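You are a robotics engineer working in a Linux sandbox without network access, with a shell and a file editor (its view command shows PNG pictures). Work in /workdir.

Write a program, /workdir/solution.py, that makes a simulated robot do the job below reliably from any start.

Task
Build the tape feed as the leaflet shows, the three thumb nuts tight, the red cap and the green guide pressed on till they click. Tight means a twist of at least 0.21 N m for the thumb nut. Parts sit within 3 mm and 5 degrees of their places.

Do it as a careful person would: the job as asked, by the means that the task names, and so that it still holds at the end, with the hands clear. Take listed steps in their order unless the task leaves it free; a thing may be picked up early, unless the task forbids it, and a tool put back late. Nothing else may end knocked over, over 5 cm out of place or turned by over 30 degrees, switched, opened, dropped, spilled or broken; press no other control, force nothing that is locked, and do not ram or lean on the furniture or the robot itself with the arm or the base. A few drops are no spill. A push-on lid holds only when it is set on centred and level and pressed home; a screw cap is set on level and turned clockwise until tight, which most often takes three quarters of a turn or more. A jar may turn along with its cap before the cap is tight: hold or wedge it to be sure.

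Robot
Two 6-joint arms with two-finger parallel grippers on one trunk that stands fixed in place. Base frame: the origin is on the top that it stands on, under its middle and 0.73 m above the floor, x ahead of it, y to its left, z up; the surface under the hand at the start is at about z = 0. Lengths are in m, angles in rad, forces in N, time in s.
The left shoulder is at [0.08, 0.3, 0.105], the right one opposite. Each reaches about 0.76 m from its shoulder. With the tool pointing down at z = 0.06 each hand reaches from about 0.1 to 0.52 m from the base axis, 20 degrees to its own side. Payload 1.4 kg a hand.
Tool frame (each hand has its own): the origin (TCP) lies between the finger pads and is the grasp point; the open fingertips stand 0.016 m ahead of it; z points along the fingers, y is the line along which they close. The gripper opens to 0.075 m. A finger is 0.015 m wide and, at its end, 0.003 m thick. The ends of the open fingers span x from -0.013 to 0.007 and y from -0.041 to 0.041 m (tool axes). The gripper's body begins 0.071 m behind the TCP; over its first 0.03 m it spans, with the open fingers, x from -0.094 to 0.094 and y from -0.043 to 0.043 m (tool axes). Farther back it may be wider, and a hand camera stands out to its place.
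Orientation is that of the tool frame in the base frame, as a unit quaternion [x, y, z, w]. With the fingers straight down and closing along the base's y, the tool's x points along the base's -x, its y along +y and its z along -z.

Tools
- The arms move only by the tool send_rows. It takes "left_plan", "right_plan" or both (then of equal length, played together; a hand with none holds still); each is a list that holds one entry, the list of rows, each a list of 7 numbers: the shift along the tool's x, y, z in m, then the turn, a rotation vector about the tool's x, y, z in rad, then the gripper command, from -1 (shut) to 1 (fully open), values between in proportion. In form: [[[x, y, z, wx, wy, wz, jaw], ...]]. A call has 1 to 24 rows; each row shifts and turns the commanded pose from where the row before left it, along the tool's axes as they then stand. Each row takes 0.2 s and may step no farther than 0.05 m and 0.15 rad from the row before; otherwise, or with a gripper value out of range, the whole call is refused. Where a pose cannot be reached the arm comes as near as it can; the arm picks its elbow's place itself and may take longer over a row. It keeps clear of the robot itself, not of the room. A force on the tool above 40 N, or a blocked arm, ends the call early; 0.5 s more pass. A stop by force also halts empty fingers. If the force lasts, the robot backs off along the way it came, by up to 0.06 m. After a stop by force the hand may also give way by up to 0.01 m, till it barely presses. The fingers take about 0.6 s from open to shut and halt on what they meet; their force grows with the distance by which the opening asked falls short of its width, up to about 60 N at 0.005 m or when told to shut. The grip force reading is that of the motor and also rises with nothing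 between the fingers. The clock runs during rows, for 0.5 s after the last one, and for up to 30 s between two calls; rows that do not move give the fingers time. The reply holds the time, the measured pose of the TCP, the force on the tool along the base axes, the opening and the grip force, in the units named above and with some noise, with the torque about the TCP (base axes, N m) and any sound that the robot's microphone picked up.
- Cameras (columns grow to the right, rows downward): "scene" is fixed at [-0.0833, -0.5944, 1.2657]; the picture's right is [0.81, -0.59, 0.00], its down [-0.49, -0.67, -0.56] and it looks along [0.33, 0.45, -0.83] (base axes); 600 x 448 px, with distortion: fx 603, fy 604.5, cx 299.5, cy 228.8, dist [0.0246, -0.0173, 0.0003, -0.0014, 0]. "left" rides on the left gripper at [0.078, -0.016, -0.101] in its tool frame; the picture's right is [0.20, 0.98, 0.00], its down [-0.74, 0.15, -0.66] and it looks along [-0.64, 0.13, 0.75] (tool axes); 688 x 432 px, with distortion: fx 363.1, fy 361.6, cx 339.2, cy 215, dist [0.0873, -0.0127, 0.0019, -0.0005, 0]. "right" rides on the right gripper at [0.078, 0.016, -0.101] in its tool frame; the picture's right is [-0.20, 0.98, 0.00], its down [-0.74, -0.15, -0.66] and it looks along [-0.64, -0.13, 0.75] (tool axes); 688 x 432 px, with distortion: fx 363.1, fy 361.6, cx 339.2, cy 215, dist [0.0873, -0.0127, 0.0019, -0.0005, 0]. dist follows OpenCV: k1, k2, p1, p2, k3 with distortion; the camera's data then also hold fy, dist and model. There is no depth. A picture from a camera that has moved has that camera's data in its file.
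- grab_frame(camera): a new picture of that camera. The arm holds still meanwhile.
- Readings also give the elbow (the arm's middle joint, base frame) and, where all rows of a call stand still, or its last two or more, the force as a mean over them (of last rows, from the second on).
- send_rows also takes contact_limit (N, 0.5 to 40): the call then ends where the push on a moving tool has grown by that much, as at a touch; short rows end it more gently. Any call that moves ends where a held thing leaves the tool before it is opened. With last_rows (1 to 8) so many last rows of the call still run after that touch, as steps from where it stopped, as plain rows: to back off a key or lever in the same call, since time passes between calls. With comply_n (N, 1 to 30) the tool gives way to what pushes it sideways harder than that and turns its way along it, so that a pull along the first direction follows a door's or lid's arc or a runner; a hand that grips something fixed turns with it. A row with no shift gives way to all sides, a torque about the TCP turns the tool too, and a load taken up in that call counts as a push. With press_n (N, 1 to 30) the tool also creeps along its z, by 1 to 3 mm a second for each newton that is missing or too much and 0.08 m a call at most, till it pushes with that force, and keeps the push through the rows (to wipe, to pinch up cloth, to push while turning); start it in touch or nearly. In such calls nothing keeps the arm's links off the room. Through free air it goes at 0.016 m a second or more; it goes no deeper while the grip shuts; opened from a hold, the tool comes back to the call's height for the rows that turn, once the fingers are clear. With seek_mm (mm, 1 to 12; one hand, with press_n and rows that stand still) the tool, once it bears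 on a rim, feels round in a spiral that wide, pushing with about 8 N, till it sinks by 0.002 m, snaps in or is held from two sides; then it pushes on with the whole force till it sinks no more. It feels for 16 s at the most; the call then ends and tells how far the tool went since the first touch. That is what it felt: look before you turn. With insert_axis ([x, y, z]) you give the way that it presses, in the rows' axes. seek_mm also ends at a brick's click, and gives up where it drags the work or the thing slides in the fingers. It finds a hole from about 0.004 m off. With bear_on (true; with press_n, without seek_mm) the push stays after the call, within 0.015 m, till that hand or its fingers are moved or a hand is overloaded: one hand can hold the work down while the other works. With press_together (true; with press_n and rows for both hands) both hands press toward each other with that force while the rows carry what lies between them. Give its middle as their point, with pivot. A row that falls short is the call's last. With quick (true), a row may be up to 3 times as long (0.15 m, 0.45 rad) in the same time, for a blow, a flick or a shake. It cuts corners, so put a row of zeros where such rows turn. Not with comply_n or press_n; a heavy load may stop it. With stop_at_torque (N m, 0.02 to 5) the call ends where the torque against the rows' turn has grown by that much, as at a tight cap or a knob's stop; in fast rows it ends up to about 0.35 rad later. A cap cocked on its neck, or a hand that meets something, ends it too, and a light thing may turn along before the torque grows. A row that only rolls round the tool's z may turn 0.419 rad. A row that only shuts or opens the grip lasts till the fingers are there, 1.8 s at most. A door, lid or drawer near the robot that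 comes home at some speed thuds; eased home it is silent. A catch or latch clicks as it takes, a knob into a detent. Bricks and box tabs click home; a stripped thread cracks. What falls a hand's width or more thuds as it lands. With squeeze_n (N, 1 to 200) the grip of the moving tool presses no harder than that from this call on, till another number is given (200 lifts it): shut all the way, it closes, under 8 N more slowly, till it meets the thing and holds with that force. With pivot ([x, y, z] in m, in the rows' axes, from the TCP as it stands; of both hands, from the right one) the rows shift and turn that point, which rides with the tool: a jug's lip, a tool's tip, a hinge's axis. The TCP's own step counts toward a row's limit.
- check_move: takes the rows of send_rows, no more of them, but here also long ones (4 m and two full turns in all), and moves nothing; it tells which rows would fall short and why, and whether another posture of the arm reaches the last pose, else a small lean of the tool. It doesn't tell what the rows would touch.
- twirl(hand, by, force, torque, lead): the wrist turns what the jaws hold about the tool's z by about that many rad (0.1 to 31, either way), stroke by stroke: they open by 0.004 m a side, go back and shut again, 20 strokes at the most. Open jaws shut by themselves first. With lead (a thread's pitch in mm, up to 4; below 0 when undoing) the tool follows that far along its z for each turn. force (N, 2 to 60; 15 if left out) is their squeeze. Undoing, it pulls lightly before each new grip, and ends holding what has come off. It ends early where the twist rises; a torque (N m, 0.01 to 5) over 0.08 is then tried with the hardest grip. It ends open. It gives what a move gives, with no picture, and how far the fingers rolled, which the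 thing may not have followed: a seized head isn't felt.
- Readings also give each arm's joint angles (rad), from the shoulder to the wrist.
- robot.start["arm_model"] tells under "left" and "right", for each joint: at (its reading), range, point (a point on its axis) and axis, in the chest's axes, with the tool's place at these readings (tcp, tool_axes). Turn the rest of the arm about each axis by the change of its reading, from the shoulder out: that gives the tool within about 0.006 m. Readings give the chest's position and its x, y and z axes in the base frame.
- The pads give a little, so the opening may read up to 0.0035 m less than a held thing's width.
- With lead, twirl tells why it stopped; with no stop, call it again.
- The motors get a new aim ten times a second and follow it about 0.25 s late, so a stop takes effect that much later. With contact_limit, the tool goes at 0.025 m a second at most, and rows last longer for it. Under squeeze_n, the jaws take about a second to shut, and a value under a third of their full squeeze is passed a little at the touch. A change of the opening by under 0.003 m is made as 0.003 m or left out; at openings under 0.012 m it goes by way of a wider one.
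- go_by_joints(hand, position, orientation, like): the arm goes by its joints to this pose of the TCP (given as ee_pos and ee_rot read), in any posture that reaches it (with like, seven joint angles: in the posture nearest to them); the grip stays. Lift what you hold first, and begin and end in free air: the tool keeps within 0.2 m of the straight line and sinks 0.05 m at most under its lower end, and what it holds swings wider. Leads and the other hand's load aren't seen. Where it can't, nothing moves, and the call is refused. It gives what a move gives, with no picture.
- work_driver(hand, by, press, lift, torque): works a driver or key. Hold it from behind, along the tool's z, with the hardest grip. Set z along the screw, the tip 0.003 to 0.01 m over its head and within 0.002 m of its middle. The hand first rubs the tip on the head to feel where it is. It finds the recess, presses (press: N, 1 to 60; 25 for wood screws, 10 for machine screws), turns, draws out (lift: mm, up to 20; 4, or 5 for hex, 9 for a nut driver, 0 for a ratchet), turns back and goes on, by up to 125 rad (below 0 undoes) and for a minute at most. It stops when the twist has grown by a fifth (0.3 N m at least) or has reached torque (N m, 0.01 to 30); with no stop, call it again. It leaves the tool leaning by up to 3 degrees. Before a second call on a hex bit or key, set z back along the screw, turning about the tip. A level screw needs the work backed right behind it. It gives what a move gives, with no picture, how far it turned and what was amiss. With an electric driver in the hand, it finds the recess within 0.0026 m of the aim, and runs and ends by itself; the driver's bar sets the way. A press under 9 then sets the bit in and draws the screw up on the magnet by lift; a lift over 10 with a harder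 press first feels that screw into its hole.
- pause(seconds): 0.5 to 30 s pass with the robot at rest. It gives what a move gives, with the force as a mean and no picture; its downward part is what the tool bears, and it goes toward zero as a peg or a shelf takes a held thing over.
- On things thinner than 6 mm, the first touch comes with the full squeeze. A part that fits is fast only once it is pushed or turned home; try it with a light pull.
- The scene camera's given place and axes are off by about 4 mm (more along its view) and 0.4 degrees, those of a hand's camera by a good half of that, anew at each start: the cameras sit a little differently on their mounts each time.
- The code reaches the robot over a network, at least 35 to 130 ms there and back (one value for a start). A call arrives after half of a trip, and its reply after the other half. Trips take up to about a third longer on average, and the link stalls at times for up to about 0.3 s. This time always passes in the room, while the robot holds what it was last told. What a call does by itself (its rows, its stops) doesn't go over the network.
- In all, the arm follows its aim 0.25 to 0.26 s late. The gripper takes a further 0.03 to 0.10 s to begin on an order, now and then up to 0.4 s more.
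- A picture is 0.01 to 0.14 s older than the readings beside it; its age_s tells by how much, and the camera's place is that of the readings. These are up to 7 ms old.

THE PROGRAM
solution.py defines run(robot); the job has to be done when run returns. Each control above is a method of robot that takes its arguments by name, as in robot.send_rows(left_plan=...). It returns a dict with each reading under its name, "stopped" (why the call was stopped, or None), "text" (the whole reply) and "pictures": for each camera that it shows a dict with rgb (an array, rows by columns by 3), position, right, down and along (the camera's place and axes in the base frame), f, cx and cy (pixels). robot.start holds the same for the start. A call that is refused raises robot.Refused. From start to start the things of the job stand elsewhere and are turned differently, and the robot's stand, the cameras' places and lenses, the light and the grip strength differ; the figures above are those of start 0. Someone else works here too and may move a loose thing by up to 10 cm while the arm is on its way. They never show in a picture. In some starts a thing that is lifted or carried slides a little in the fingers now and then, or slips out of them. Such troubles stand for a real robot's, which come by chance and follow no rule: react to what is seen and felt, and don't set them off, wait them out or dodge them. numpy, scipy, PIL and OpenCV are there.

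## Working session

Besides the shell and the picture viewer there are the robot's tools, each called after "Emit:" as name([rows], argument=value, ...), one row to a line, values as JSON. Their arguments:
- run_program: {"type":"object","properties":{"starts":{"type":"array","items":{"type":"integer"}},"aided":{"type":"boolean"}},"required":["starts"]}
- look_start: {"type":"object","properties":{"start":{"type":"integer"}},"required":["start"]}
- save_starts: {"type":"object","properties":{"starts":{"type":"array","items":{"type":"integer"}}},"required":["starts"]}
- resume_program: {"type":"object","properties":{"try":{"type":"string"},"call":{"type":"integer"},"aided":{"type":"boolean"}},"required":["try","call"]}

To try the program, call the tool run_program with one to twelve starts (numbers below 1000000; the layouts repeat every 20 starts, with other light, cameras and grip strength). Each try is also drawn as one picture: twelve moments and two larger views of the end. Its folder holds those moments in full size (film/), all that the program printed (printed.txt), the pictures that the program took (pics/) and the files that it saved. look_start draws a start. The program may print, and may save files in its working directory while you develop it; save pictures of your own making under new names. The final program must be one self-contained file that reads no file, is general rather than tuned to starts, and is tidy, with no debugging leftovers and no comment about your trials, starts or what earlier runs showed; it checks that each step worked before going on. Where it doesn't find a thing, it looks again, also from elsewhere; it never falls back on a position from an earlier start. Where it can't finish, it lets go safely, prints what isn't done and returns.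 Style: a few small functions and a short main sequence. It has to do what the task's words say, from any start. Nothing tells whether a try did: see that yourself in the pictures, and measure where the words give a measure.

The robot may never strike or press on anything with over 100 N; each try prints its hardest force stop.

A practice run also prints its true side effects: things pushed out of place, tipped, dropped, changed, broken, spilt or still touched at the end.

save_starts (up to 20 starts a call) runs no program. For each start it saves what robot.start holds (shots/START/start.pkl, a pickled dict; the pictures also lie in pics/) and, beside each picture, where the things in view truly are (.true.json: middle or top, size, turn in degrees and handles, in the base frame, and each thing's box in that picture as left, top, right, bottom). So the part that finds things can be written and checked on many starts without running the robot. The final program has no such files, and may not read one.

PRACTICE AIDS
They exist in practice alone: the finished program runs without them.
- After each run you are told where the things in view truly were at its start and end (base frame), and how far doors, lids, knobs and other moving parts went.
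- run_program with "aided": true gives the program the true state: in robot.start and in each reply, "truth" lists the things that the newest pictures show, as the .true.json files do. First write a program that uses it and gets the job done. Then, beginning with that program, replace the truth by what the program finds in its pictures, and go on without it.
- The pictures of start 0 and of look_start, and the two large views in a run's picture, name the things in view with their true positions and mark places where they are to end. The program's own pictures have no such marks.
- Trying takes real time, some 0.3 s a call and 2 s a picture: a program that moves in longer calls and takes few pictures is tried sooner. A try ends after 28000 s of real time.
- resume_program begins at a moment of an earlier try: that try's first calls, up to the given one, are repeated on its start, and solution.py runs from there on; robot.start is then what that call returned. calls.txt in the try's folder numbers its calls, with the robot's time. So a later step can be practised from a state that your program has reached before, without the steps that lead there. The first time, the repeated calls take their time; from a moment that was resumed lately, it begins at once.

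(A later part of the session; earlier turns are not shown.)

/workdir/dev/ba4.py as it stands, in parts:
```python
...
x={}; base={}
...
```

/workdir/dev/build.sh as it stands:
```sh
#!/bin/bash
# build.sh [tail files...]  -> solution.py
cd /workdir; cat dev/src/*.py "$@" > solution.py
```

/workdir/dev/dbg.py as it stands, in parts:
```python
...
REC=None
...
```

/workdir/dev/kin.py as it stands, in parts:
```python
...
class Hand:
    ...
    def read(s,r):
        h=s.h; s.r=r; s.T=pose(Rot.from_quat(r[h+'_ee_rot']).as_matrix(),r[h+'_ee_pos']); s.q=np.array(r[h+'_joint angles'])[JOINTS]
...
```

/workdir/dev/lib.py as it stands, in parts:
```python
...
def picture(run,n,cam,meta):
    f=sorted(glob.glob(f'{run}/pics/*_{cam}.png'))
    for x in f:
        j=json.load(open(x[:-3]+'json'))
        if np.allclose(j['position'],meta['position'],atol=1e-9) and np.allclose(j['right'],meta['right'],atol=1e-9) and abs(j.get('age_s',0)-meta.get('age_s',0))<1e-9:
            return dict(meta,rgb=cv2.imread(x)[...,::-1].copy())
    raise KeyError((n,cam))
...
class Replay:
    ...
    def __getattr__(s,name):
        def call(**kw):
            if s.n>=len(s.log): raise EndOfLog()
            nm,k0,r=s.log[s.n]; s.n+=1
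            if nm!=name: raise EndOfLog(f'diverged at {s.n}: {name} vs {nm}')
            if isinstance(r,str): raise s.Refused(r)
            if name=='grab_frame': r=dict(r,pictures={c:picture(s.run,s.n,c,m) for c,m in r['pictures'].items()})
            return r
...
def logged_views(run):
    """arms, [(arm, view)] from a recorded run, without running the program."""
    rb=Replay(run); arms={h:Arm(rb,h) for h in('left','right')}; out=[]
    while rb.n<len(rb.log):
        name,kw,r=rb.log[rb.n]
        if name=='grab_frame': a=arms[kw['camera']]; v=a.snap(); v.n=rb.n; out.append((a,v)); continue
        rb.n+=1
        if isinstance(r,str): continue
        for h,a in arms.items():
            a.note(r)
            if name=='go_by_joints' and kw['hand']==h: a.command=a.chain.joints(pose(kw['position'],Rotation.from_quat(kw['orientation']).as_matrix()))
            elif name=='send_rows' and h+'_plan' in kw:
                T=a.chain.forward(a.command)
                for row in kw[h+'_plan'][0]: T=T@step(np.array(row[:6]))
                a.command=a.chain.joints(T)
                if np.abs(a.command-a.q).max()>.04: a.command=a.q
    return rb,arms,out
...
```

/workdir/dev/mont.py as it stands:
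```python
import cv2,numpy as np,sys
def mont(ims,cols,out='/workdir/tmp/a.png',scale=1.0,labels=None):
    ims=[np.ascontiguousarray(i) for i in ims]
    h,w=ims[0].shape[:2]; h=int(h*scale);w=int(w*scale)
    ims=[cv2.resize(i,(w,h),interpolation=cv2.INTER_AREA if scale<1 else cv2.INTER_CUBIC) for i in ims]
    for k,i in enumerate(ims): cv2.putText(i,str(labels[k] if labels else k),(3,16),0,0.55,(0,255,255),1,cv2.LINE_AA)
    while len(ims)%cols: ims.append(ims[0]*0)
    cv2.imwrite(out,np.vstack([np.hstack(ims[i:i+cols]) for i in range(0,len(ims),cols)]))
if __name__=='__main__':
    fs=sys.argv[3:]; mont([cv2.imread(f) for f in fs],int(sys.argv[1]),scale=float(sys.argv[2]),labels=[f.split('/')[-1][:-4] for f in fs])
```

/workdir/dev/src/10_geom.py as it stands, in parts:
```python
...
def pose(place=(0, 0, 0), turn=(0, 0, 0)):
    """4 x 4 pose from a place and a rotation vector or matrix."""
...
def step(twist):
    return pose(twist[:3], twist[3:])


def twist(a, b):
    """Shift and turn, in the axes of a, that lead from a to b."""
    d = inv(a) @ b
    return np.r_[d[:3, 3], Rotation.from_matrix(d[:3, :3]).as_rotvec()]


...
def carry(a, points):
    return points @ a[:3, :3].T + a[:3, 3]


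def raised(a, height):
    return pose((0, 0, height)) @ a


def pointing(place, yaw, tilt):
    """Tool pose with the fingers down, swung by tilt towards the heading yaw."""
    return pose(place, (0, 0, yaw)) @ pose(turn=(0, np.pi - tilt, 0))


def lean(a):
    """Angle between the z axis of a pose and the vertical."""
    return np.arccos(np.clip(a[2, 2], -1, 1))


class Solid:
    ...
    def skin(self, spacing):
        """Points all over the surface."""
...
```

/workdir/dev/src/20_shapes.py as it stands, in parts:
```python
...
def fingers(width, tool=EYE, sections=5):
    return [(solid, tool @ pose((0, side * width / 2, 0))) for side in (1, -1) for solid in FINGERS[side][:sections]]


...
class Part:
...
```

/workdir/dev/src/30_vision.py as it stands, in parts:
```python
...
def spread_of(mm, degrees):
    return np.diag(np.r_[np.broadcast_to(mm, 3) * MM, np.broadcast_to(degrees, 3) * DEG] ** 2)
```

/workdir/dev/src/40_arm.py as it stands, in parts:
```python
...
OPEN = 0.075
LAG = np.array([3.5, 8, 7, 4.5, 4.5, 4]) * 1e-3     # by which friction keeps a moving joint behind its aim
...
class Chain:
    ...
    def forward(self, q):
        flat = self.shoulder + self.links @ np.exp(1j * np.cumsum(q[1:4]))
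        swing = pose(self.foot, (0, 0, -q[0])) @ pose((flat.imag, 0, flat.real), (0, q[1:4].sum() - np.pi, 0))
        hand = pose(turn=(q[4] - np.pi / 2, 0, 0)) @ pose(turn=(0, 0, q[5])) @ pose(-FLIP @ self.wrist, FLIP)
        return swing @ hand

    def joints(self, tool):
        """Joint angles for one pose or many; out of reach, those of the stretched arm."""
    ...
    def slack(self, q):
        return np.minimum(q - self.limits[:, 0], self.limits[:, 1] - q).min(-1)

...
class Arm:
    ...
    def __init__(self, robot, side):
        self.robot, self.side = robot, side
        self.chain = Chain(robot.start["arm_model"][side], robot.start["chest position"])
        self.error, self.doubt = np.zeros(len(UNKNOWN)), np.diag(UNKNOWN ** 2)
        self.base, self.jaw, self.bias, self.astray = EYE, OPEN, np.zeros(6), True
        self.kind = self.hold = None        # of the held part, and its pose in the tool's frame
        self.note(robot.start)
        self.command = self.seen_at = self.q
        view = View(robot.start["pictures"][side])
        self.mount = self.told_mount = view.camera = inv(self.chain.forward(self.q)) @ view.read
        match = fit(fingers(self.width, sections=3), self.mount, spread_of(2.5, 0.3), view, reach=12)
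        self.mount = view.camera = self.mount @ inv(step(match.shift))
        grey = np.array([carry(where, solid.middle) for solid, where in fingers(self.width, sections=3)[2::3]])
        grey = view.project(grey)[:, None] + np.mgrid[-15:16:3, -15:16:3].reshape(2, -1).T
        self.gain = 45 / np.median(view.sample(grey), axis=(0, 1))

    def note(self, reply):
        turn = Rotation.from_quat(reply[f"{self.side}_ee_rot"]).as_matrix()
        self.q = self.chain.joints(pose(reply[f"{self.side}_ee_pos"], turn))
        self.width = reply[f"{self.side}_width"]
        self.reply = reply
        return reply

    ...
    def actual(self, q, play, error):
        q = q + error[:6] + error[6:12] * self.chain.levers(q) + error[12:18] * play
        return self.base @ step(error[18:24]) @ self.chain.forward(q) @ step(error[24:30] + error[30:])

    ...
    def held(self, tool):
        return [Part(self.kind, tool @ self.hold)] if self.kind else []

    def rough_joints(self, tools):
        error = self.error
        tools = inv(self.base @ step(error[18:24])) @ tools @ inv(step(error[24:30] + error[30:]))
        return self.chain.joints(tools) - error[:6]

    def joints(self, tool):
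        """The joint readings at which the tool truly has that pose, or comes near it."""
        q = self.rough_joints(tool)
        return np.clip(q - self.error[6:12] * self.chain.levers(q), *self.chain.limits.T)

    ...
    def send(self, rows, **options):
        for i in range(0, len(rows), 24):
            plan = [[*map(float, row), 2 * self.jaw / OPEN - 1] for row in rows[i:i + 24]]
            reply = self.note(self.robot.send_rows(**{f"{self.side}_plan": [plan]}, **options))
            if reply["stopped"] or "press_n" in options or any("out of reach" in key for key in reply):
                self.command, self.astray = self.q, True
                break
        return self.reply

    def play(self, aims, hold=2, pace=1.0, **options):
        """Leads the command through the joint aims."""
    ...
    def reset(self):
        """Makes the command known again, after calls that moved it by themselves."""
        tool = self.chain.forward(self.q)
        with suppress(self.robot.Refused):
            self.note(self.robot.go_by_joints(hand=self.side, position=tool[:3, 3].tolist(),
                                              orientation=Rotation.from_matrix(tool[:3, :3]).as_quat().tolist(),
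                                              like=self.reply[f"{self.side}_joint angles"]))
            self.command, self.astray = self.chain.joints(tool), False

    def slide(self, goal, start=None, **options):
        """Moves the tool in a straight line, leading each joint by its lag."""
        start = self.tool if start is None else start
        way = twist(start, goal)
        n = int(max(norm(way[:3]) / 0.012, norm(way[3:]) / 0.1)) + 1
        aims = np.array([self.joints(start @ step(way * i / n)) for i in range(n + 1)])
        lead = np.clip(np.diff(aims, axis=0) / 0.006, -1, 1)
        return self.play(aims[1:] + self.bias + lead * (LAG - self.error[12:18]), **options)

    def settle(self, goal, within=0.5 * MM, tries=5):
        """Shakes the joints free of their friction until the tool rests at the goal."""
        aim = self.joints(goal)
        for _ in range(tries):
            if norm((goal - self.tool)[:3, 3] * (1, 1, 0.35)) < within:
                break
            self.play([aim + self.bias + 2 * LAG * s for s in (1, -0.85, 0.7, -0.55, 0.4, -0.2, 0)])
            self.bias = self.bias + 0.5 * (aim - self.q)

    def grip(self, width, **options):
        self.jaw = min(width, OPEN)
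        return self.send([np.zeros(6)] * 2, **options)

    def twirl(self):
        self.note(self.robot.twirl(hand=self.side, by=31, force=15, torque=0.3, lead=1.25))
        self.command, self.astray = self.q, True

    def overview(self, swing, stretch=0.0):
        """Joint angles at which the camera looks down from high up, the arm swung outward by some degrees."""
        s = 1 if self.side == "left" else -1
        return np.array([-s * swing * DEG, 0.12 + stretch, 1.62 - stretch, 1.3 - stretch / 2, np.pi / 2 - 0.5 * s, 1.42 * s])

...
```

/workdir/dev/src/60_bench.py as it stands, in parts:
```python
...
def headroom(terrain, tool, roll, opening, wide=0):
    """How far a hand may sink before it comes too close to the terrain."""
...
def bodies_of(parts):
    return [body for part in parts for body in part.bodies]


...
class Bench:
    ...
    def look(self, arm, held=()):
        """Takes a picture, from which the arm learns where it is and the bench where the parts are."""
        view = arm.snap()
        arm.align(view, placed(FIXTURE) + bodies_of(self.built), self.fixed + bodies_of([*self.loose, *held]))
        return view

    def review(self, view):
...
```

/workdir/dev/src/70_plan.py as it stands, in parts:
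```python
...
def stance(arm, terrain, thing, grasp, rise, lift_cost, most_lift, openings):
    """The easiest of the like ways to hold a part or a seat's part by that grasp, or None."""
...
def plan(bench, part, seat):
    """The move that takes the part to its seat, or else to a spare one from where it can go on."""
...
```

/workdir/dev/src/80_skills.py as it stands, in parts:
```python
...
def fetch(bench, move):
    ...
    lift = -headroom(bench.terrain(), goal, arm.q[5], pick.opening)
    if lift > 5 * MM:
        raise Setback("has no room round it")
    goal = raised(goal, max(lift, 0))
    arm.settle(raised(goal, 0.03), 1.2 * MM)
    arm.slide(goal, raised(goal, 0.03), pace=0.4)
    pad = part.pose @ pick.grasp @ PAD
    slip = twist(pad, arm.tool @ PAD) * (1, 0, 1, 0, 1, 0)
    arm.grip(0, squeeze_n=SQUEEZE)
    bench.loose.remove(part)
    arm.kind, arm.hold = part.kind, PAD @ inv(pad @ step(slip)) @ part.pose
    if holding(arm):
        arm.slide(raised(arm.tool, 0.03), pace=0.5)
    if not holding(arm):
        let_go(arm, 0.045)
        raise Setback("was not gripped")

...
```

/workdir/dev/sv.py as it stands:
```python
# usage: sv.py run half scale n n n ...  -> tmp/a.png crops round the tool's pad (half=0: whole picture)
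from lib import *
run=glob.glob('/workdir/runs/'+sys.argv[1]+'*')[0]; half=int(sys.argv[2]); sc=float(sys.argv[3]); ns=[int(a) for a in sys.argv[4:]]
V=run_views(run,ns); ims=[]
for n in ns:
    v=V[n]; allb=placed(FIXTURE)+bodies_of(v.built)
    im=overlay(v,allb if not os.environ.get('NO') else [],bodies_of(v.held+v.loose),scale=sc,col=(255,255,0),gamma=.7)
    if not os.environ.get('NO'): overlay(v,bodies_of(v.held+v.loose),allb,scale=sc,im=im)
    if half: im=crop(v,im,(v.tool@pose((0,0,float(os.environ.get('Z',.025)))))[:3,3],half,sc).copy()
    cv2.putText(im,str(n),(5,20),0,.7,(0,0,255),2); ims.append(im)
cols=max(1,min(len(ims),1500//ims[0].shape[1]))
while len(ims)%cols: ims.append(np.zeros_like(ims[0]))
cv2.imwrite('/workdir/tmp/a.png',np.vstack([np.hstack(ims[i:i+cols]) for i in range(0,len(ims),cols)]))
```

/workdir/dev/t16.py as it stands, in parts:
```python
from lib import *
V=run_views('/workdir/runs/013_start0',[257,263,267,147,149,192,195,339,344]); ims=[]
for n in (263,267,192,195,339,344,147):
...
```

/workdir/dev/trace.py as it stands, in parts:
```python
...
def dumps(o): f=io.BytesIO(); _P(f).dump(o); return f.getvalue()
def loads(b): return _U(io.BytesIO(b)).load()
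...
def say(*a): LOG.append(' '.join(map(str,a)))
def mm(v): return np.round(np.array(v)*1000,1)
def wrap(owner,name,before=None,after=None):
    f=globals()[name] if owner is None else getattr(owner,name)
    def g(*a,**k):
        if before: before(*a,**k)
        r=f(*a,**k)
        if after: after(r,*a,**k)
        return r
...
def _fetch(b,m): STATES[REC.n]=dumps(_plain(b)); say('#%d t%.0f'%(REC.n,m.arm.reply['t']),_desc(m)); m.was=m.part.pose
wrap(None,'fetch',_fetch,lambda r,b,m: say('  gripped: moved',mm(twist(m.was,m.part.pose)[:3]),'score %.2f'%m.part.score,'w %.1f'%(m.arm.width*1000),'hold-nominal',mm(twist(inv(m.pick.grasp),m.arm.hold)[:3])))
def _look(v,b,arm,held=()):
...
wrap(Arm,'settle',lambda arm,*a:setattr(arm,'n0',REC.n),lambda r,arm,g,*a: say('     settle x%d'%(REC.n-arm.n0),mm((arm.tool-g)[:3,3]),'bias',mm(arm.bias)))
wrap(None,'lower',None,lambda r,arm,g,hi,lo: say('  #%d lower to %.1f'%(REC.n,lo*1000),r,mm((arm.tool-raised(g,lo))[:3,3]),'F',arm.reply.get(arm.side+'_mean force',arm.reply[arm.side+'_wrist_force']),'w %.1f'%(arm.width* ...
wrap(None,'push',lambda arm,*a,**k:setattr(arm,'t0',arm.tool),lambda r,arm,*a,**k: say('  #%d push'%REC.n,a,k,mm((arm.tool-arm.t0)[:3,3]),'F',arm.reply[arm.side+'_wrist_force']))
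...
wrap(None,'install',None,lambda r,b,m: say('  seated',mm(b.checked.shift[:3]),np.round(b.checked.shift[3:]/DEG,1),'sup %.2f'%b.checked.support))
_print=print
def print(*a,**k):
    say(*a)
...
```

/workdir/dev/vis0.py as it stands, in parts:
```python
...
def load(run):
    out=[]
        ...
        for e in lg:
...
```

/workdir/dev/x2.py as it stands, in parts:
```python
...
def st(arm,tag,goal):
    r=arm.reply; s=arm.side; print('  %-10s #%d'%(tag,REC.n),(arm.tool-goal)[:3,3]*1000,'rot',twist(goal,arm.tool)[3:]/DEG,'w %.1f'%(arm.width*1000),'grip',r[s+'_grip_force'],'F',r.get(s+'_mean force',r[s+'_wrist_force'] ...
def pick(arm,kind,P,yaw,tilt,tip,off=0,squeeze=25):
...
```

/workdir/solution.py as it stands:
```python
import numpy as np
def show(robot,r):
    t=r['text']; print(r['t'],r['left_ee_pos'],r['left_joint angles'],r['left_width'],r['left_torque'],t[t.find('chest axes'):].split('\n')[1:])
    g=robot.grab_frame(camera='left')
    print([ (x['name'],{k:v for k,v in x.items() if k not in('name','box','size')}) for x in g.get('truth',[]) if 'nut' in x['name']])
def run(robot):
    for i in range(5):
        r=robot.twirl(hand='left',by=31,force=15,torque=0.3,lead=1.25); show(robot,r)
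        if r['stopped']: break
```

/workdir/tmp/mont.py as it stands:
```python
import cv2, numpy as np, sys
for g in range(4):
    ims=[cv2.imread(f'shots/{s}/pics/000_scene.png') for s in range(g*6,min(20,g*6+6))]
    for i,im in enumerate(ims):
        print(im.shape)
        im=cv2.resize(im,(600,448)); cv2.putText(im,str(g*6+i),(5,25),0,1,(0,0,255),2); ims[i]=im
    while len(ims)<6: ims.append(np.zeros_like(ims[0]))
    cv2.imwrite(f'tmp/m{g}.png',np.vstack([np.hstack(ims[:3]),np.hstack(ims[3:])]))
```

View /workdir/tmp/a.png

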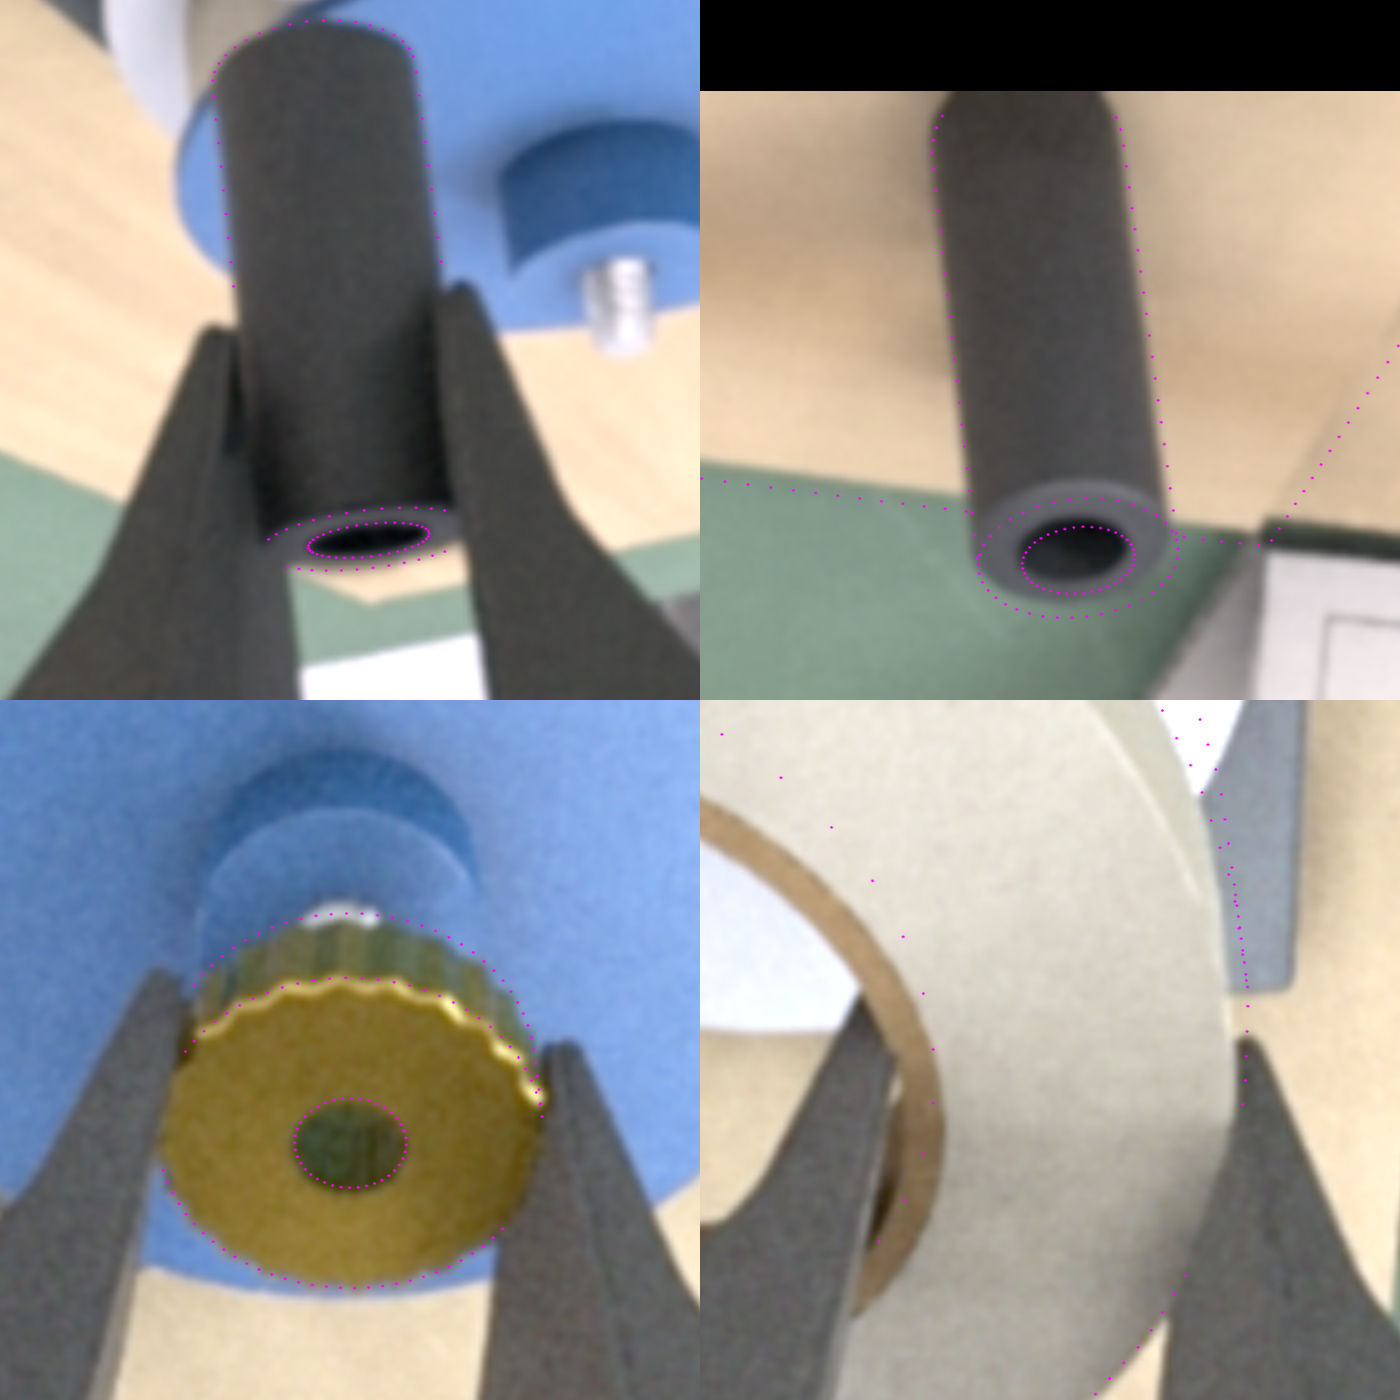

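```bash
cd /workdir/dev
cat > t17.py <<'E'
from lib import *
run='/workdir/runs/013_start0'
rb=Replay(run); arms={h:Arm(rb,h) for h in('left','right')}
T={h:a.chain.forward(a.q) for h,a in arms.items()}; ok={h:False for h in arms}; D=[]
for i,(name,kw,r) in enumerate(rb.log):
    if name=='grab_frame' or isinstance(r,str): continue
    for h,a in arms.items():
        a.note(r); act=kw.get('hand')==h or h+'_plan' in kw
        if name=='go_by_joints' and act: T[h]=pose(kw['position'],Rotation.from_quat(kw['orientation']).as_matrix()); ok[h]=True
        elif name=='send_rows' and act:
            for row in kw[h+'_plan'][0]: T[h]=T[h]@step(np.array(row[:6]))
            if 'press_n' in kw: ok[h]=r['stopped'] is not None; T[h]=a.chain.forward(a.q)
        else: ok[h]=False
        if act and ok[h] and h+'_mean force' in r:
            F=np.r_[r[h+'_mean force'],r[h+'_torque']]; A=a.chain.forward(a.q)
            J=np.array([np.r_[(B:=a.chain.forward(a.q+d))[:3,3]-A[:3,3],Rotation.from_matrix(B[:3,:3]@A[:3,:3].T).as_rotvec()] for d in np.eye(6)*1e-6]).T/1e-6
            D.append(np.r_[a.chain.joints(T[h])-a.q,J.T@F,i+1,h=='left'])
D=np.array(D); print(len(D))
for h in(0,1):
  for j in range(6):
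    d=D[D[:,13]==h]; x,y=d[:,j],d[:,6+j]; m=np.abs(x)<.05; k=np.polyfit(x[m],y[m],1); print(h,j,k,'res',np.std(y[m]-np.polyval(k,x[m])).round(3),'corr',np.corrcoef(x[m],y[m])[0,1].round(2))
for r in D[np.isin(D[:,12],(273,293,368,199))]: print(r[:6]*1000,r[6:12])
# sag during grip
for i,(name,kw,r) in enumerate(rb.log):
    if 'squeeze_n' in kw:
        h='left' if 'left_plan' in kw else 'right'; print(i+1,np.round(np.subtract(r[h+'_ee_pos'],rb.log[i-1][2][h+'_ee_pos'])*1000,1),r[h+'_width'],r[h+'_grip_force'],round(r['t']-rb.log[i-1][2]['t'],1),end=' | ')
E
python3 t17.py
```

```text
54
0 0 [-20.54   0.04] res 0.193 corr -0.23
0 1 [-19.3   -0.07] res 0.627 corr -0.31
0 2 [-49.72  -0.26] res 0.501 corr -0.63
0 3 [26.08 -0.07] res 0.39 corr 0.44
0 4 [-9.77 -0.01] res 0.077 corr -0.54
0 5 [0.74 0.  ] res 0.066 corr 0.04
1 0 [-0.78  0.01] res 0.125 corr -0.02
1 1 [-24.92  -0.18] res 0.343 corr -0.39
1 2 [-18.45  -0.33] res 0.495 corr -0.32
1 3 [ 9.85 -0.24] res 0.304 corr 0.19
1 4 [-9.54 -0.02] res 0.056 corr -0.61
1 5 [4.28 0.02] res 0.068 corr 0.15
[ 1.9  21.01  7.89 -3.18 21.39 -4.55] [-0.19 -1.2  -0.78  0.03 -0.44  0.05]
[ 1.55  2.96  5.32 -4.37  0.68  4.34] [-0.08 -0.88 -1.21 -0.34 -0.14  0.09]
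36 [-0.7 -0.4 -1.4] 0.0158 29.7 1.7 | 54 [ 0.   0.2 -2.1] 0.0169 29.0 1.5 | 77 [ 0.9  0.9 -0.3] 0.0169 28.5 1.7 | 100 [ 0.   0.  -0.8] 0.036 29.0 1.7 | 119 [ 0.5  0.5 -1. ] 0.0148 27.9 1.7 | 144 [1.4 0.3 0.1] 0.0248 29.5 1.5 | 165 [-0.8 -0.7 -2.6] 0.0241 27.7 1.7 | 189 [ 0.   0.4 -2.4] 0.0288 28.1 1.7 | 217 [-0.5 -0.4 -1.4] 0.0281 28.2 1.8 | 239 [-1.4  0.6 -2.3] 0.0281 29.0 1.9 | 260 [ 0.2  0.4 -1.5] 0.0151 29.2 1.6 | 284 [1.  1.7 0. ] 0.014 29.2 1.7 | 307 [ 0.  -0.8 -0.2] 0.0439 30.0 1.5 | 336 [-1.   0.2 -4.1] 0.0281 28.8 1.7 | 359 [ 0.5  0.1 -0.3] 0.0281 28.8 1.7 | 
```

```bash
cd /workdir/dev; python3 - <<'E'
p='src/40_arm.py'; s=open(p).read()
s=s.replace("self.base, self.jaw, self.bias, self.astray = EYE, OPEN, np.zeros(6), True","self.base, self.jaw, self.bias = EYE, OPEN, np.zeros(6)")
s=s.replace("""                self.command, self.astray = self.q, True
                break""","""                self.command = self.q
                break""")
s=s.replace('''"""Makes the command known again, after calls that moved it by themselves."""
        tool = self.chain.forward(self.q)''','''"""Makes the command known again: it drifts while the arm waits, and some calls move it."""
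        self.note(self.robot.pause(seconds=0.5))
        tool = self.chain.forward(self.q)''').replace('''        self.note(self.robot.pause(seconds=0.5))
''','')
s=s.replace("self.command, self.astray = self.chain.joints(tool), False","self.command = self.chain.joints(tool)")
a=s.index("    def slide("); b=s.index("    def settle(")
s=s[:a]+'''    def follow(self, tools, **options):
        """Moves the tool through poses that lie close together, leading each joint by its lag."""
        aims = np.array([self.joints(tool) for tool in tools]) + self.bias
        moves = np.diff(aims, axis=0)
        lead = np.clip(5 * moves / (np.abs(moves).max(1, keepdims=True) + 1e-9), -1, 1)
        led = aims[1:] + lead * (LAG - self.error[12:18])
        return self.play([*led, led[-1], led[-1], aims[-1]], hold=0, **options)

    def slide(self, start, goal, pace=0.5):
        way = twist(start, goal)
        n = int(max(norm(way[:3]) / 0.012, norm(way[3:]) / 0.1)) + 1
        self.follow([start @ step(way * i / n) for i in range(n + 1)], pace=pace)

    def rise(self, height):
        self.slide(self.tool, raised(self.tool, height))

'''+s[b:]
a=s.index("    def twirl("); b=s.index("    def overview(")
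s=s[:a]+'''    def push(self, force, rows):
        """Presses straight down; tells whether something clicked."""
        reply = self.send([np.zeros(6)] * rows, press_n=force, insert_axis=(-self.tool[2, :3]).tolist())
        return "click" in reply["text"]

'''+s[b:]
open(p,'w').write(s)
E
cat > src/80_skills.py <<'E'


# ---------------------------------------------------------------- handling


class Setback(Exception):
    """A step did not work; it is planned anew from what is seen."""


def travel(bench, arm, goal):
    """Takes a hand to a pose, on the shortest of several paths that clears everything."""
    if bench.working is not arm:
        park(bench, bench.working)
        bench.working = arm
    arm.reset()
    terrain, start, end = bench.terrain(), arm.tool, arm.joints(goal)

    def risk(aims):
        total = 0
        for a, b in zip([arm.q, *aims], aims):
            count = int(np.abs(b - a).max() / 0.06) + 1
            for q in np.linspace(b, a, count, endpoint=False):
                tool = arm.actual(q, 0, arm.error)
                room = min([headroom(terrain, tool, q[5], max(arm.jaw, arm.width), 6)]
                           + [terrain.headroom(carry(part.pose, part.kind.skin[::3]), 8) for part in arm.held(tool)])
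                total += (1 + 2000 * max(0.012 - room, 0)) * np.abs(b - a).max() / count
        return total

    paths = []
    for level in (0.1, 0.13, 0.17):
        up, over = (arm.joints(raised(tool, max(level - tool[2, 3], 0))) for tool in (start, goal))
        drawn_in = [np.r_[q[0], arm.overview(0)[1:4], q[4:]] for q in (up, over)]
        paths += [[up, up, over, over, end], [up, *drawn_in, over, over, end]]
    arm.play(min(paths, key=risk))


def park(bench, arm):
    arm.jaw = 0
    travel(bench, arm, arm.actual(arm.overview(70), 0, arm.error))


def stand_off(bench, arm, tool, rise):
    """Draws back from a pose of the tool, so that the camera still sees what was between the fingers."""
    tool = raised(tool @ pose((0, 0, -0.03)), rise)
    return raised(tool, max(0, 5 * MM - headroom(bench.terrain(), tool, arm.joints(tool)[5], arm.jaw, 4)))


def peer(bench, place, tilt):
    """A picture of a place, taken from near by with the arm that gets there best."""
    spot, terrain = Part(SPACER, pose(place)), bench.terrain()
    grasp = pointing((0, 0, 0), 0, tilt * DEG) @ pose((0, 0, -0.09))
    ways = [(way, arm) for arm in bench.arms if (way := stance(arm, terrain, spot, grasp, 0.01, 10, 0.04, [(0, 6, 0)]))]
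    way, arm = min(ways, key=lambda pair: pair[0].cost + 0.5 * (pair[1] is not bench.working), default=(None, bench.working))
    if way:
        arm.jaw = 0
        travel(bench, arm, raised(spot.pose @ way.grasp, way.lift + 0.01))
    return bench.look(arm)


def take_hold(bench, move):
    """Shuts the fingers on the part, if it still lies as planned."""
    arm, part, pick = move.arm, move.part, move.pick
    arm.jaw = pick.opening
    for _ in range(3):
        planned = part.pose
        travel(bench, arm, stand_off(bench, arm, planned @ pick.grasp, 0.02))
        bench.review(bench.look(arm))
        off = twist(planned, part.pose)
        if part not in bench.loose or part.kind is not move.seat.kind or norm(off[:3]) > 0.012 or norm(off[3:]) > 12 * DEG:
            raise Setback("does not lie as expected")
        if norm(off[:3]) < 4 * MM:
            break
    goal = part.pose @ pick.grasp
    lift = -headroom(bench.terrain(), goal, arm.q[5], pick.opening)
    if lift > 5 * MM:
        raise Setback("has no room round it")
    goal = raised(goal, max(lift, 0))
    arm.settle(raised(goal, 0.035), 1.2 * MM)
    arm.slide(raised(goal, 0.035), goal, 0.4)
    arm.grip(0, squeeze_n=SQUEEZE)
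    pad = part.pose @ pick.grasp @ PAD
    slip = twist(pad, arm.tool @ PAD) * (1, 0, 1, 0, 1, 0)
    bench.loose.remove(part)
    arm.kind, arm.hold = part.kind, PAD @ inv(pad @ step(slip)) @ part.pose
    check_hold(arm)


SQUEEZE = 45


def check_hold(arm):
    if abs(arm.width - arm.kind.width * MM + MM) > 3 * MM:
        let_go(arm, 0.045)
        raise Setback("is not in the fingers")


def let_go(arm, rise):
    arm.grip(max(arm.width, arm.kind.width * MM) + LET_GO)
    arm.kind, arm.bias = None, np.zeros(6)
    arm.rise(rise)


def spot_in_hand(bench, arm):
    """Takes a picture; returns the pose in which it shows the held part between the fingers, and how sure that is."""
    check_hold(arm)
    view = bench.look(arm, arm.held(arm.tool))
    frame, around = view.tool @ PAD, bodies_of(bench.built)

    def fitted(x, z, pitch):
        part = Part(arm.kind, frame @ pose((x * MM, 0, z * MM), (0, pitch * DEG, 0)) @ inv(PAD) @ arm.hold)
        match = fit(part.bodies, frame, spread_of((3, 0.4, 3), (1.5, 3, 1.5)), view, around, 8)
        return inv(view.tool) @ frame @ step(match.shift) @ inv(frame) @ part.pose, match.support

    hold, support = fitted(0, 0, 0)
    if support < 0.6:
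        others = [fitted(*start) for start in itertools.product((-5, 0, 5), (0, 5), (-30, -15, 0, 15, 30))]
        hold, support = max([(hold, support + 0.08), *others], key=lambda pair: pair[1])
    return hold, support


def line_up(bench, arm, seat, put):
    """Brings the held part just over its seat; returns the stance for the way in which it is really held."""
    like = max(seat.kind.alike, key=lambda like: np.trace(like.T @ put.grasp @ arm.hold))
    travel(bench, arm, raised(seat.pose @ like @ inv(arm.hold), seat.depth + 0.022))
    for gap in (0.007, 0.004):
        hold, _ = spot_in_hand(bench, arm)
        change = twist(arm.hold, hold)
        if norm(change[:3]) > 5 * MM or norm(change[3:]) > 8 * DEG:
            arm.hold = hold
            raise Setback("has slid in the fingers")
        put = replace(put, grasp=like @ inv(hold))
        arm.settle(raised(seat.pose @ put.grasp, seat.depth + gap), gap / 8 if seat.depth else 2 * MM)
    return put


def lower(arm, goal, high, low):
    """Lowers the held part from one height over its seat to another; returns by how much it falls short."""
    arm.slide(raised(goal, high), raised(goal, low), 0.1 if high - low < 0.015 else 0.3)
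    return (arm.tool - goal)[2, 3] - low


def enter(arm, goal, depth, radius):
    """Sets the held part on the tip of its pin and, if it does not sink, feels round with a light push."""
    low = depth - 7 * MM
    if lower(arm, goal, depth + 4 * MM, low) > 2.5 * MM:
        arm.follow([pose(radius * np.sin(a / 6) * np.array([np.cos(a), np.sin(a), 0])) @ raised(goal, low)
                    for a in np.linspace(0, 6 * np.pi, 22)])
    return (arm.tool - goal)[2, 3] - low < 2.5 * MM


def stroke(arm, seat, goal):
    """Poses of the tool round a nut, clockwise, from as far back to as far on as the arm gets."""
    tools = np.array([seat.pose @ pose(turn=(0, 0, -angle)) @ inv(seat.pose) @ goal for angle in np.arange(-32, 33) / 8])
    barred = arm.chain.slack(arm.rough_joints(tools)) < 0.05
    return tools[~barred & (barred.cumsum() == barred.cumsum()[32])]
E
cat > x4.py <<'E'
RESUME=('/workdir/runs/013_start0',353)
def tr(arm):
    g=REC.grab_frame(camera=arm.side)
    return [(x['centre'],x['yaw'],x['tilt']) for x in g.get('truth',[]) if 'nut' in x['name'] and abs(x['centre'][1]-.167)<.02]
def st(arm,tag,goal):
    say(tag,'#%d'%REC.n,mm((arm.tool-goal)[:3,3]),'q5 %.2f'%arm.q[5],'lag %.3f'%(arm.command-arm.q)[5],'T',arm.reply[arm.side+'_torque'],'F',arm.reply[arm.side+'_wrist_force'],'w',arm.width,arm.reply['stopped'])
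def resumed(b):
    seat=LEAFLET_STEPS[7][1]
    move=min(filter(None,[plan(b,p,seat) for p in b.loose if p.kind is NUT]),key=lambda m:m.cost); arm=move.arm
    take_hold(b,move); arm.rise(.03)
    first=stroke(arm,seat,raised(seat.pose@move.put.grasp,seat.depth))[1]
    put=replace(move.put,grasp=inv(seat.pose)@raised(first,-seat.depth))
    put=line_up(b,arm,seat,put); goal=seat.pose@put.grasp
    say('short',lower(arm,goal,seat.depth+.004,seat.depth-.007)); say(tr(arm))
    way=stroke(arm,seat,raised(goal,seat.depth-.007)); say(len(way))
    arm.follow(way[1:]); st(arm,'first',way[-1]); say(tr(arm))
    T=arm.tool; arm.rise(.007); st(arm,'pull',T); say(tr(arm))
    arm.slide(raised(T,.007),T); st(arm,'back',T)
    way=stroke(arm,seat,goal)
    for i in range(16):
        arm.grip(.029+.014); arm.reset(); arm.follow([arm.tool,*way[-1:]] if 0 else [w for w in way[::-1] if arm.joints(w)[5]<arm.q[5]+.06]); st(arm,'ret',way[0])
        arm.grip(0,squeeze_n=12); st(arm,'grip',way[0])
        r=arm.follow(way,stop_at_torque=0.3); st(arm,'turn',way[-1]); t=tr(arm); say(t)
        if t and t[0][0][2]<.0745 and r['stopped']: break
E
python3 - <<'E'
p='/workdir/dev/trace.py'; s=open(p).read()
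a=s.index("wrap(None,'fetch'"); b=s.index("_print=print")
s=s[:a]+'''wrap(None,'take_hold',_fetch,lambda r,b,m: say('  gripped: moved',mm(twist(m.was,m.part.pose)[:3]),'score %.2f'%m.part.score,'w %.1f'%(m.arm.width*1000),'hold-nominal',mm(twist(inv(m.pick.grasp),m.arm.hold)[:3])))
TRUE={'spacer':'brass spacer','platter':'reel platter','reel':'small tape reel','cover':'reel cover','sleeve':'pillar sleeve','bridge':'roller bridge','red cap':'oil cap','green guide':'tape guide'}
F0=[None]
def truth_off(part):
    """estimate minus truth (mm), true tilt"""
    T=next((r.get('truth') for n,k,r in REC.log[::-1] if n=='grab_frame'),None)
    if not T: return ''
    for t in list(T)+list(REC.start.get('truth') or []):
        if t['name']=='tape feed base': F0[0]=np.array(t['centre'])*(1,1,0)
    c=[t for t in T if t['name']==TRUE.get(part.kind.name,part.kind.name)]
    if F0[0] is None or not c: return 'true?'
    t=min(c,key=lambda t:norm(t['centre']-F0[0]-part.place)); return 'est-true %s tilt %.0f/%d'%(mm(part.place-t['centre']+F0[0]),lean(part.pose)/DEG,t['tilt'])
def _look(v,b,arm,held=()):
    VIEWS.append(dumps(dict(n=REC.n,side=arm.side,tool=v.tool,camera=v.camera,read=v.read,width=v.width,posture=v.posture,gain=arm.gain,loose=[(p.kind,p.pose) for p in b.loose],built=[(p.kind,p.pose) for p in b.built],held=[(p.kind,p.pose) for p in held])))
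wrap(Bench,'look',None,_look)
wrap(Arm,'align',None,lambda m,arm,v,*a: REC.n>31 and say('  #%d align'%REC.n,mm(m.shift),'sup %.2f len %.0f'%(m.support,m.length)))
def _hand(r,b,arm):
    h,sup=r; d=loads(VIEWS.pop()); p=Part(arm.kind,d['tool']@h); VIEWS.append(dumps({**d,'held':[(arm.kind,p.pose)]}))
    D=inv(PAD)@h@inv(arm.hold)@PAD; w=twist(EYE,D); say('     in hand',mm(w[:3]),np.round(w[3:]/DEG,1),'sup %.2f'%sup,truth_off(p))
wrap(None,'spot_in_hand',None,_hand)
wrap(Arm,'settle',lambda arm,*a:setattr(arm,'n0',REC.n),lambda r,arm,g,*a: say('     settle x%d'%(REC.n-arm.n0),mm((arm.tool-g)[:3,3]),'bias',mm(arm.bias)))
wrap(None,'lower',None,lambda r,arm,g,hi,lo: say('  #%d lower to %.1f'%(REC.n,lo*1000),mm((arm.tool-raised(g,lo))[:3,3]),'F',arm.reply[arm.side+'_wrist_force'],'w %.1f'%(arm.width*1000)))
wrap(None,'enter',None,lambda r,arm,g,d,*a: say('  #%d ENTER'%REC.n,r,mm((arm.tool-raised(g,d))[:3,3])) if not r or 'lower' not in LOG[-1] or float(LOG[-1].split(']')[0].split()[-1])>2.5 else None)
wrap(Arm,'push',lambda arm,*a,**k:setattr(arm,'t0',arm.tool),lambda r,arm,*a,**k: say('  #%d push'%REC.n,a,k,r,mm((arm.tool-arm.t0)[:3,3]),'F',arm.reply[arm.side+'_wrist_force']))
'''+s[b:]
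open(p,'w').write(s)
E
cd ..; dev/build.sh dev/dbg.py dev/trace.py dev/x4.py; python3 -c "import solution"
```

```text
(no output)
```

Emit:
resume_program(try="013_start0", call=353, aided=true)

```text
start 0: the program crashed; ended at 826 s after 32 calls; force stops 0; side effects: none; picture: runs/015_start0/film.png
truly, at the start (base frame, m): brake ring middle [0.475, 0.297, 0.014], turned -73.0 degrees; reel platter middle [0.32, 0.415, 0.019], turned -90.0 degrees; small tape reel middle [0.362, 0.579, 0.019], turned -178.0 degrees; reel cover middle [0.465, 0.415, 0.024], turned -90.0 degrees; brass spacer middle [0.446, -0.04, 0.014], turned 127.0 degrees; guide roller middle [0.481, -0.354, 0.014], turned -169.0 degrees; brass spacer middle [0.488, 0.249, 0.014], turned -165.0 degrees; brass spacer middle [0.435, 0.115, 0.014], turned 95.0 degrees; guide roller middle [0.252, -0.081, 0.022], turned -139.0 degrees; pillar sleeve middle [0.224, -0.153, 0.007], turned -90.0 degrees; pillar sleeve middle [0.473, -0.116, 0.034], turned -153.0 degrees; roller bridge middle [0.42, -0.17, 0.029], turned -90.0 degrees; thumb nut middle [0.445, 0.055, 0.016], turned 163.0 degrees; thumb nut middle [0.496, 0.103, 0.016], turned 152.0 degrees; thumb nut middle [0.484, 0.515, 0.016], turned -12.0 degrees; oil cap middle [0.325, -0.286, 0.017], turned 46.0 degrees
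truly, at the end (base frame, m): reel platter middle [0.335, 0.253, 0.041], turned -119.0 degrees; reel cover middle [0.335, 0.253, 0.056], turned -138.0 degrees; brass spacer middle [0.346, 0.062, 0.026], turned 126.0 degrees; guide roller middle [0.347, 0.062, 0.045], turned 27.0 degrees; rubber roller middle [0.324, 0.098, 0.044], turned 109.0 degrees; guide roller middle [0.346, 0.132, 0.045], turned -151.0 degrees; pillar sleeve middle [0.327, 0.052, 0.029], turned -140.0 degrees; pillar sleeve middle [0.342, 0.179, 0.04], turned -111.0 degrees; roller bridge middle [0.335, 0.097, 0.062], turned -90.0 degrees; thumb nut middle [0.496, 0.103, 0.016], turned 152.0 degrees; thumb nut middle [0.335, 0.167, 0.081], turned 66.0 degrees; oil cap middle [0.325, -0.286, 0.017], turned 46.0 degrees; tape guide middle [0.38, -0.309, 0.018], turned 179.0 degrees; tape feed base middle [0.335, 0.145, 0.044], turned -90.0 degrees; tape feed board middle [0.388, 0.145, 0.014], turned -90.0 degrees; tape feed leaflet middle [0.633, 0.145, 0.133], turned -90.0 degrees
Traceback (most recent call last):
  File "solution.py", line 1307, in run
    resumed(b)
    ~~~~~~~^^^
  File "solution.py", line 1337, in resumed
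    arm.grip(.029+.014); arm.reset(); arm.follow([arm.tool,*way[-1:]] if 0 else [w for w in way[::-1] if arm.joints(w)[5]<arm.q[5]+.06]); st(arm,'ret',way[0])
                                      ~~~~~~~~~~^^^^^^^^^^^^^^^^^^^^^^^^^^^^^^^^^^^^^^^^^^^^^^^^^^^^^^^^^^^^^^^^^^^^^^^^^^^^^^^^^^^^^^^^
  File "solution.py", line 591, in follow
    return self.play([*led, led[-1], led[-1], aims[-1]], hold=0, **options)
                            ~~~^^^^
IndexError: index -1 is out of bounds for axis 0 with size 0
```

```bash
cd /workdir; cat runs/015*/log.txt
```

```text
#353 t766 thumb nut cost 0.3 left at [149. 370.] yaw 136 lean 0 lift 0.0 op 45 sl 0.21 | at [ 0. 22.] yaw 60 lean 0 lift 0.0 op 36 sl 0.31 
  #356 align [ 0.1  0.2  0.3 -1.7 -0.8  0.4] sup 0.84 len 228
     settle x5 [ 0.1  0.  -1.1] bias [-1.1 -1.7 -3.   2.3 -0.8  1.2]
  gripped: moved [ 0.2  1.  -0.3] score 0.84 w 28.1 hold-nominal [-0.5  0.5 -4.1]
  #367 align [-0.5 -0.1 -0.2 -1.2 -0.6 -1. ] sup 0.74 len 1800
     in hand [1.7 0.1 1.2] [-0.3  1.8 -0.1] sup 0.92 true?
     settle x2 [ 0.4  0.1 -0.8] bias [ 0.7 -1.3 -3.1  2.4 -2.4 -0.4]
  #370 align [-0.2 -0.3  0.1  0.1  0.1 -0.3] sup 0.76 len 1717
     in hand [1.6 0.1 1.4] [-0.1  1.4 -0. ] sup 0.83 true?
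     settle x5 [ 0.2 -0.7  1.6] bias [-1.2 -1.8 -7.1  1.5 -2.3  0.6]
  #376 lower to 3.0 [ 0.2 -0.4  4.4] F [-0.4, 0.6, 1.9] w 28.1
short 0.004418011385088352
[([0.335, 0.167, 0.081], -73.0, 0)]
34
first #379 [1.1 0.4 3.6] q5 -1.98 lag -0.007 T [-0.02, 0.01, 0.04] F [-0.1, -0.3, 1.6] w 0.0281 None
[([0.335, 0.167, 0.081], 66.0, 0)]
pull #381 [-0.   0.5  0.4] q5 -1.98 lag 0.001 T [-0.11, -0.13, -0.03] F [-1.1, 1.4, -5.7] w 0.0281 None
[([0.335, 0.167, 0.081], 66.0, 0)]
back #383 [0.4 0.3 0.2] q5 -1.98 lag 0.001 T [-0.03, 0.06, -0.01] F [-0.1, -0.3, -0.2] w 0.0281 None
cpu 3
```

```bash
cd /workdir; python3 - <<'E'
p='dev/x4.py'; s=open(p).read()
s=s.replace("arm.follow([arm.tool,*way[-1:]] if 0 else [w for w in way[::-1] if arm.joints(w)[5]<arm.q[5]+.06])","arm.follow([arm.tool]+[w for w in way[::-1] if arm.joints(w)[5]>arm.q[5]])")
s=s.replace("def resumed(b):","def resumed(b):\n    F0[0]=np.array([.335,.145,0])")
s+='''    for sq,lim in((12,.3),(20,.6),(30,1),(60,2)):
        arm.grip(.029+.014); arm.reset(); arm.follow([arm.tool]+[w for w in way[::-1] if arm.joints(w)[5]>arm.q[5]]); arm.grip(0,squeeze_n=sq); st(arm,'grip %d'%sq,way[0])
        arm.reset()
        for k in range(8):
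            r=arm.play([arm.command-(0,0,0,0,0,0)] if 0 else [arm.joints(seat.pose@pose(turn=(0,0,-.04*(k+1)))@inv(seat.pose)@way[0])+arm.bias]); st(arm,'  step',way[0])
            if abs(r[arm.side+'_torque'][2])>lim: break
        say(tr(arm))
'''
open(p,'w').write(s)
p='dev/trace.py'; s=open(p).read()
s=s.replace("            resumed(b)","""            for t in pickle.load(open(RESUME[0]+'/rec.pkl','rb'))[0].get('truth') or []:
                if t['name']=='tape feed base': F0[0]=np.array(t['centre'])*(1,1,0)
            resumed(b)""")
open(p,'w').write(s)
E
dev/build.sh dev/dbg.py dev/trace.py dev/x4.py; python3 -c "import solution"
```

```text
(no output)
```

Emit:
resume_program(try="013_start0", call=353, aided=true)

```text
start 0: the program ran to its end; ended at 1073 s after 161 calls; force stops 0; side effects: tf nut2 is still touched; picture: runs/016_start0/film.png
truly, at the start (base frame, m): brake ring middle [0.475, 0.297, 0.014], turned -73.0 degrees; reel platter middle [0.32, 0.415, 0.019], turned -90.0 degrees; small tape reel middle [0.362, 0.579, 0.019], turned -178.0 degrees; reel cover middle [0.465, 0.415, 0.024], turned -90.0 degrees; brass spacer middle [0.446, -0.04, 0.014], turned 127.0 degrees; guide roller middle [0.481, -0.354, 0.014], turned -169.0 degrees; brass spacer middle [0.488, 0.249, 0.014], turned -165.0 degrees; brass spacer middle [0.435, 0.115, 0.014], turned 95.0 degrees; guide roller middle [0.252, -0.081, 0.022], turned -139.0 degrees; pillar sleeve middle [0.224, -0.153, 0.007], turned -90.0 degrees; pillar sleeve middle [0.473, -0.116, 0.034], turned -153.0 degrees; roller bridge middle [0.42, -0.17, 0.029], turned -90.0 degrees; thumb nut middle [0.445, 0.055, 0.016], turned 163.0 degrees; thumb nut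 middle [0.496, 0.103, 0.016], turned 152.0 degrees; thumb nut middle [0.484, 0.515, 0.016], turned -12.0 degrees; oil cap middle [0.325, -0.286, 0.017], turned 46.0 degrees
truly, at the end (base frame, m): reel platter middle [0.335, 0.253, 0.041], turned -119.0 degrees; small tape reel middle [0.334, 0.254, 0.044], turned 129.0 degrees; reel cover middle [0.335, 0.254, 0.056], turned -138.0 degrees; rubber roller middle [0.324, 0.098, 0.045], turned 109.0 degrees; guide roller middle [0.346, 0.132, 0.045], turned -151.0 degrees; pillar sleeve middle [0.327, 0.052, 0.029], turned -140.0 degrees; roller bridge middle [0.335, 0.097, 0.062], turned -90.0 degrees; thumb nut middle [0.44, 0.278, 0.024], turned 106.0 degrees; thumb nut middle [0.496, 0.103, 0.016], turned 152.0 degrees; thumb nut middle [0.335, 0.167, 0.074], turned -118.0 degrees; oil cap middle [0.325, -0.286, 0.017], turned 46.0 degrees; tape guide middle [0.38, -0.309, 0.018], turned 179.0 degrees; tape feed base middle [0.335, 0.145, 0.044], turned -90.0 degrees; tape feed board middle [0.388, 0.145, 0.014], turned -90.0 degrees; tape feed leaflet middle [0.633, 0.145, 0.133], turned -90.0 degrees
```

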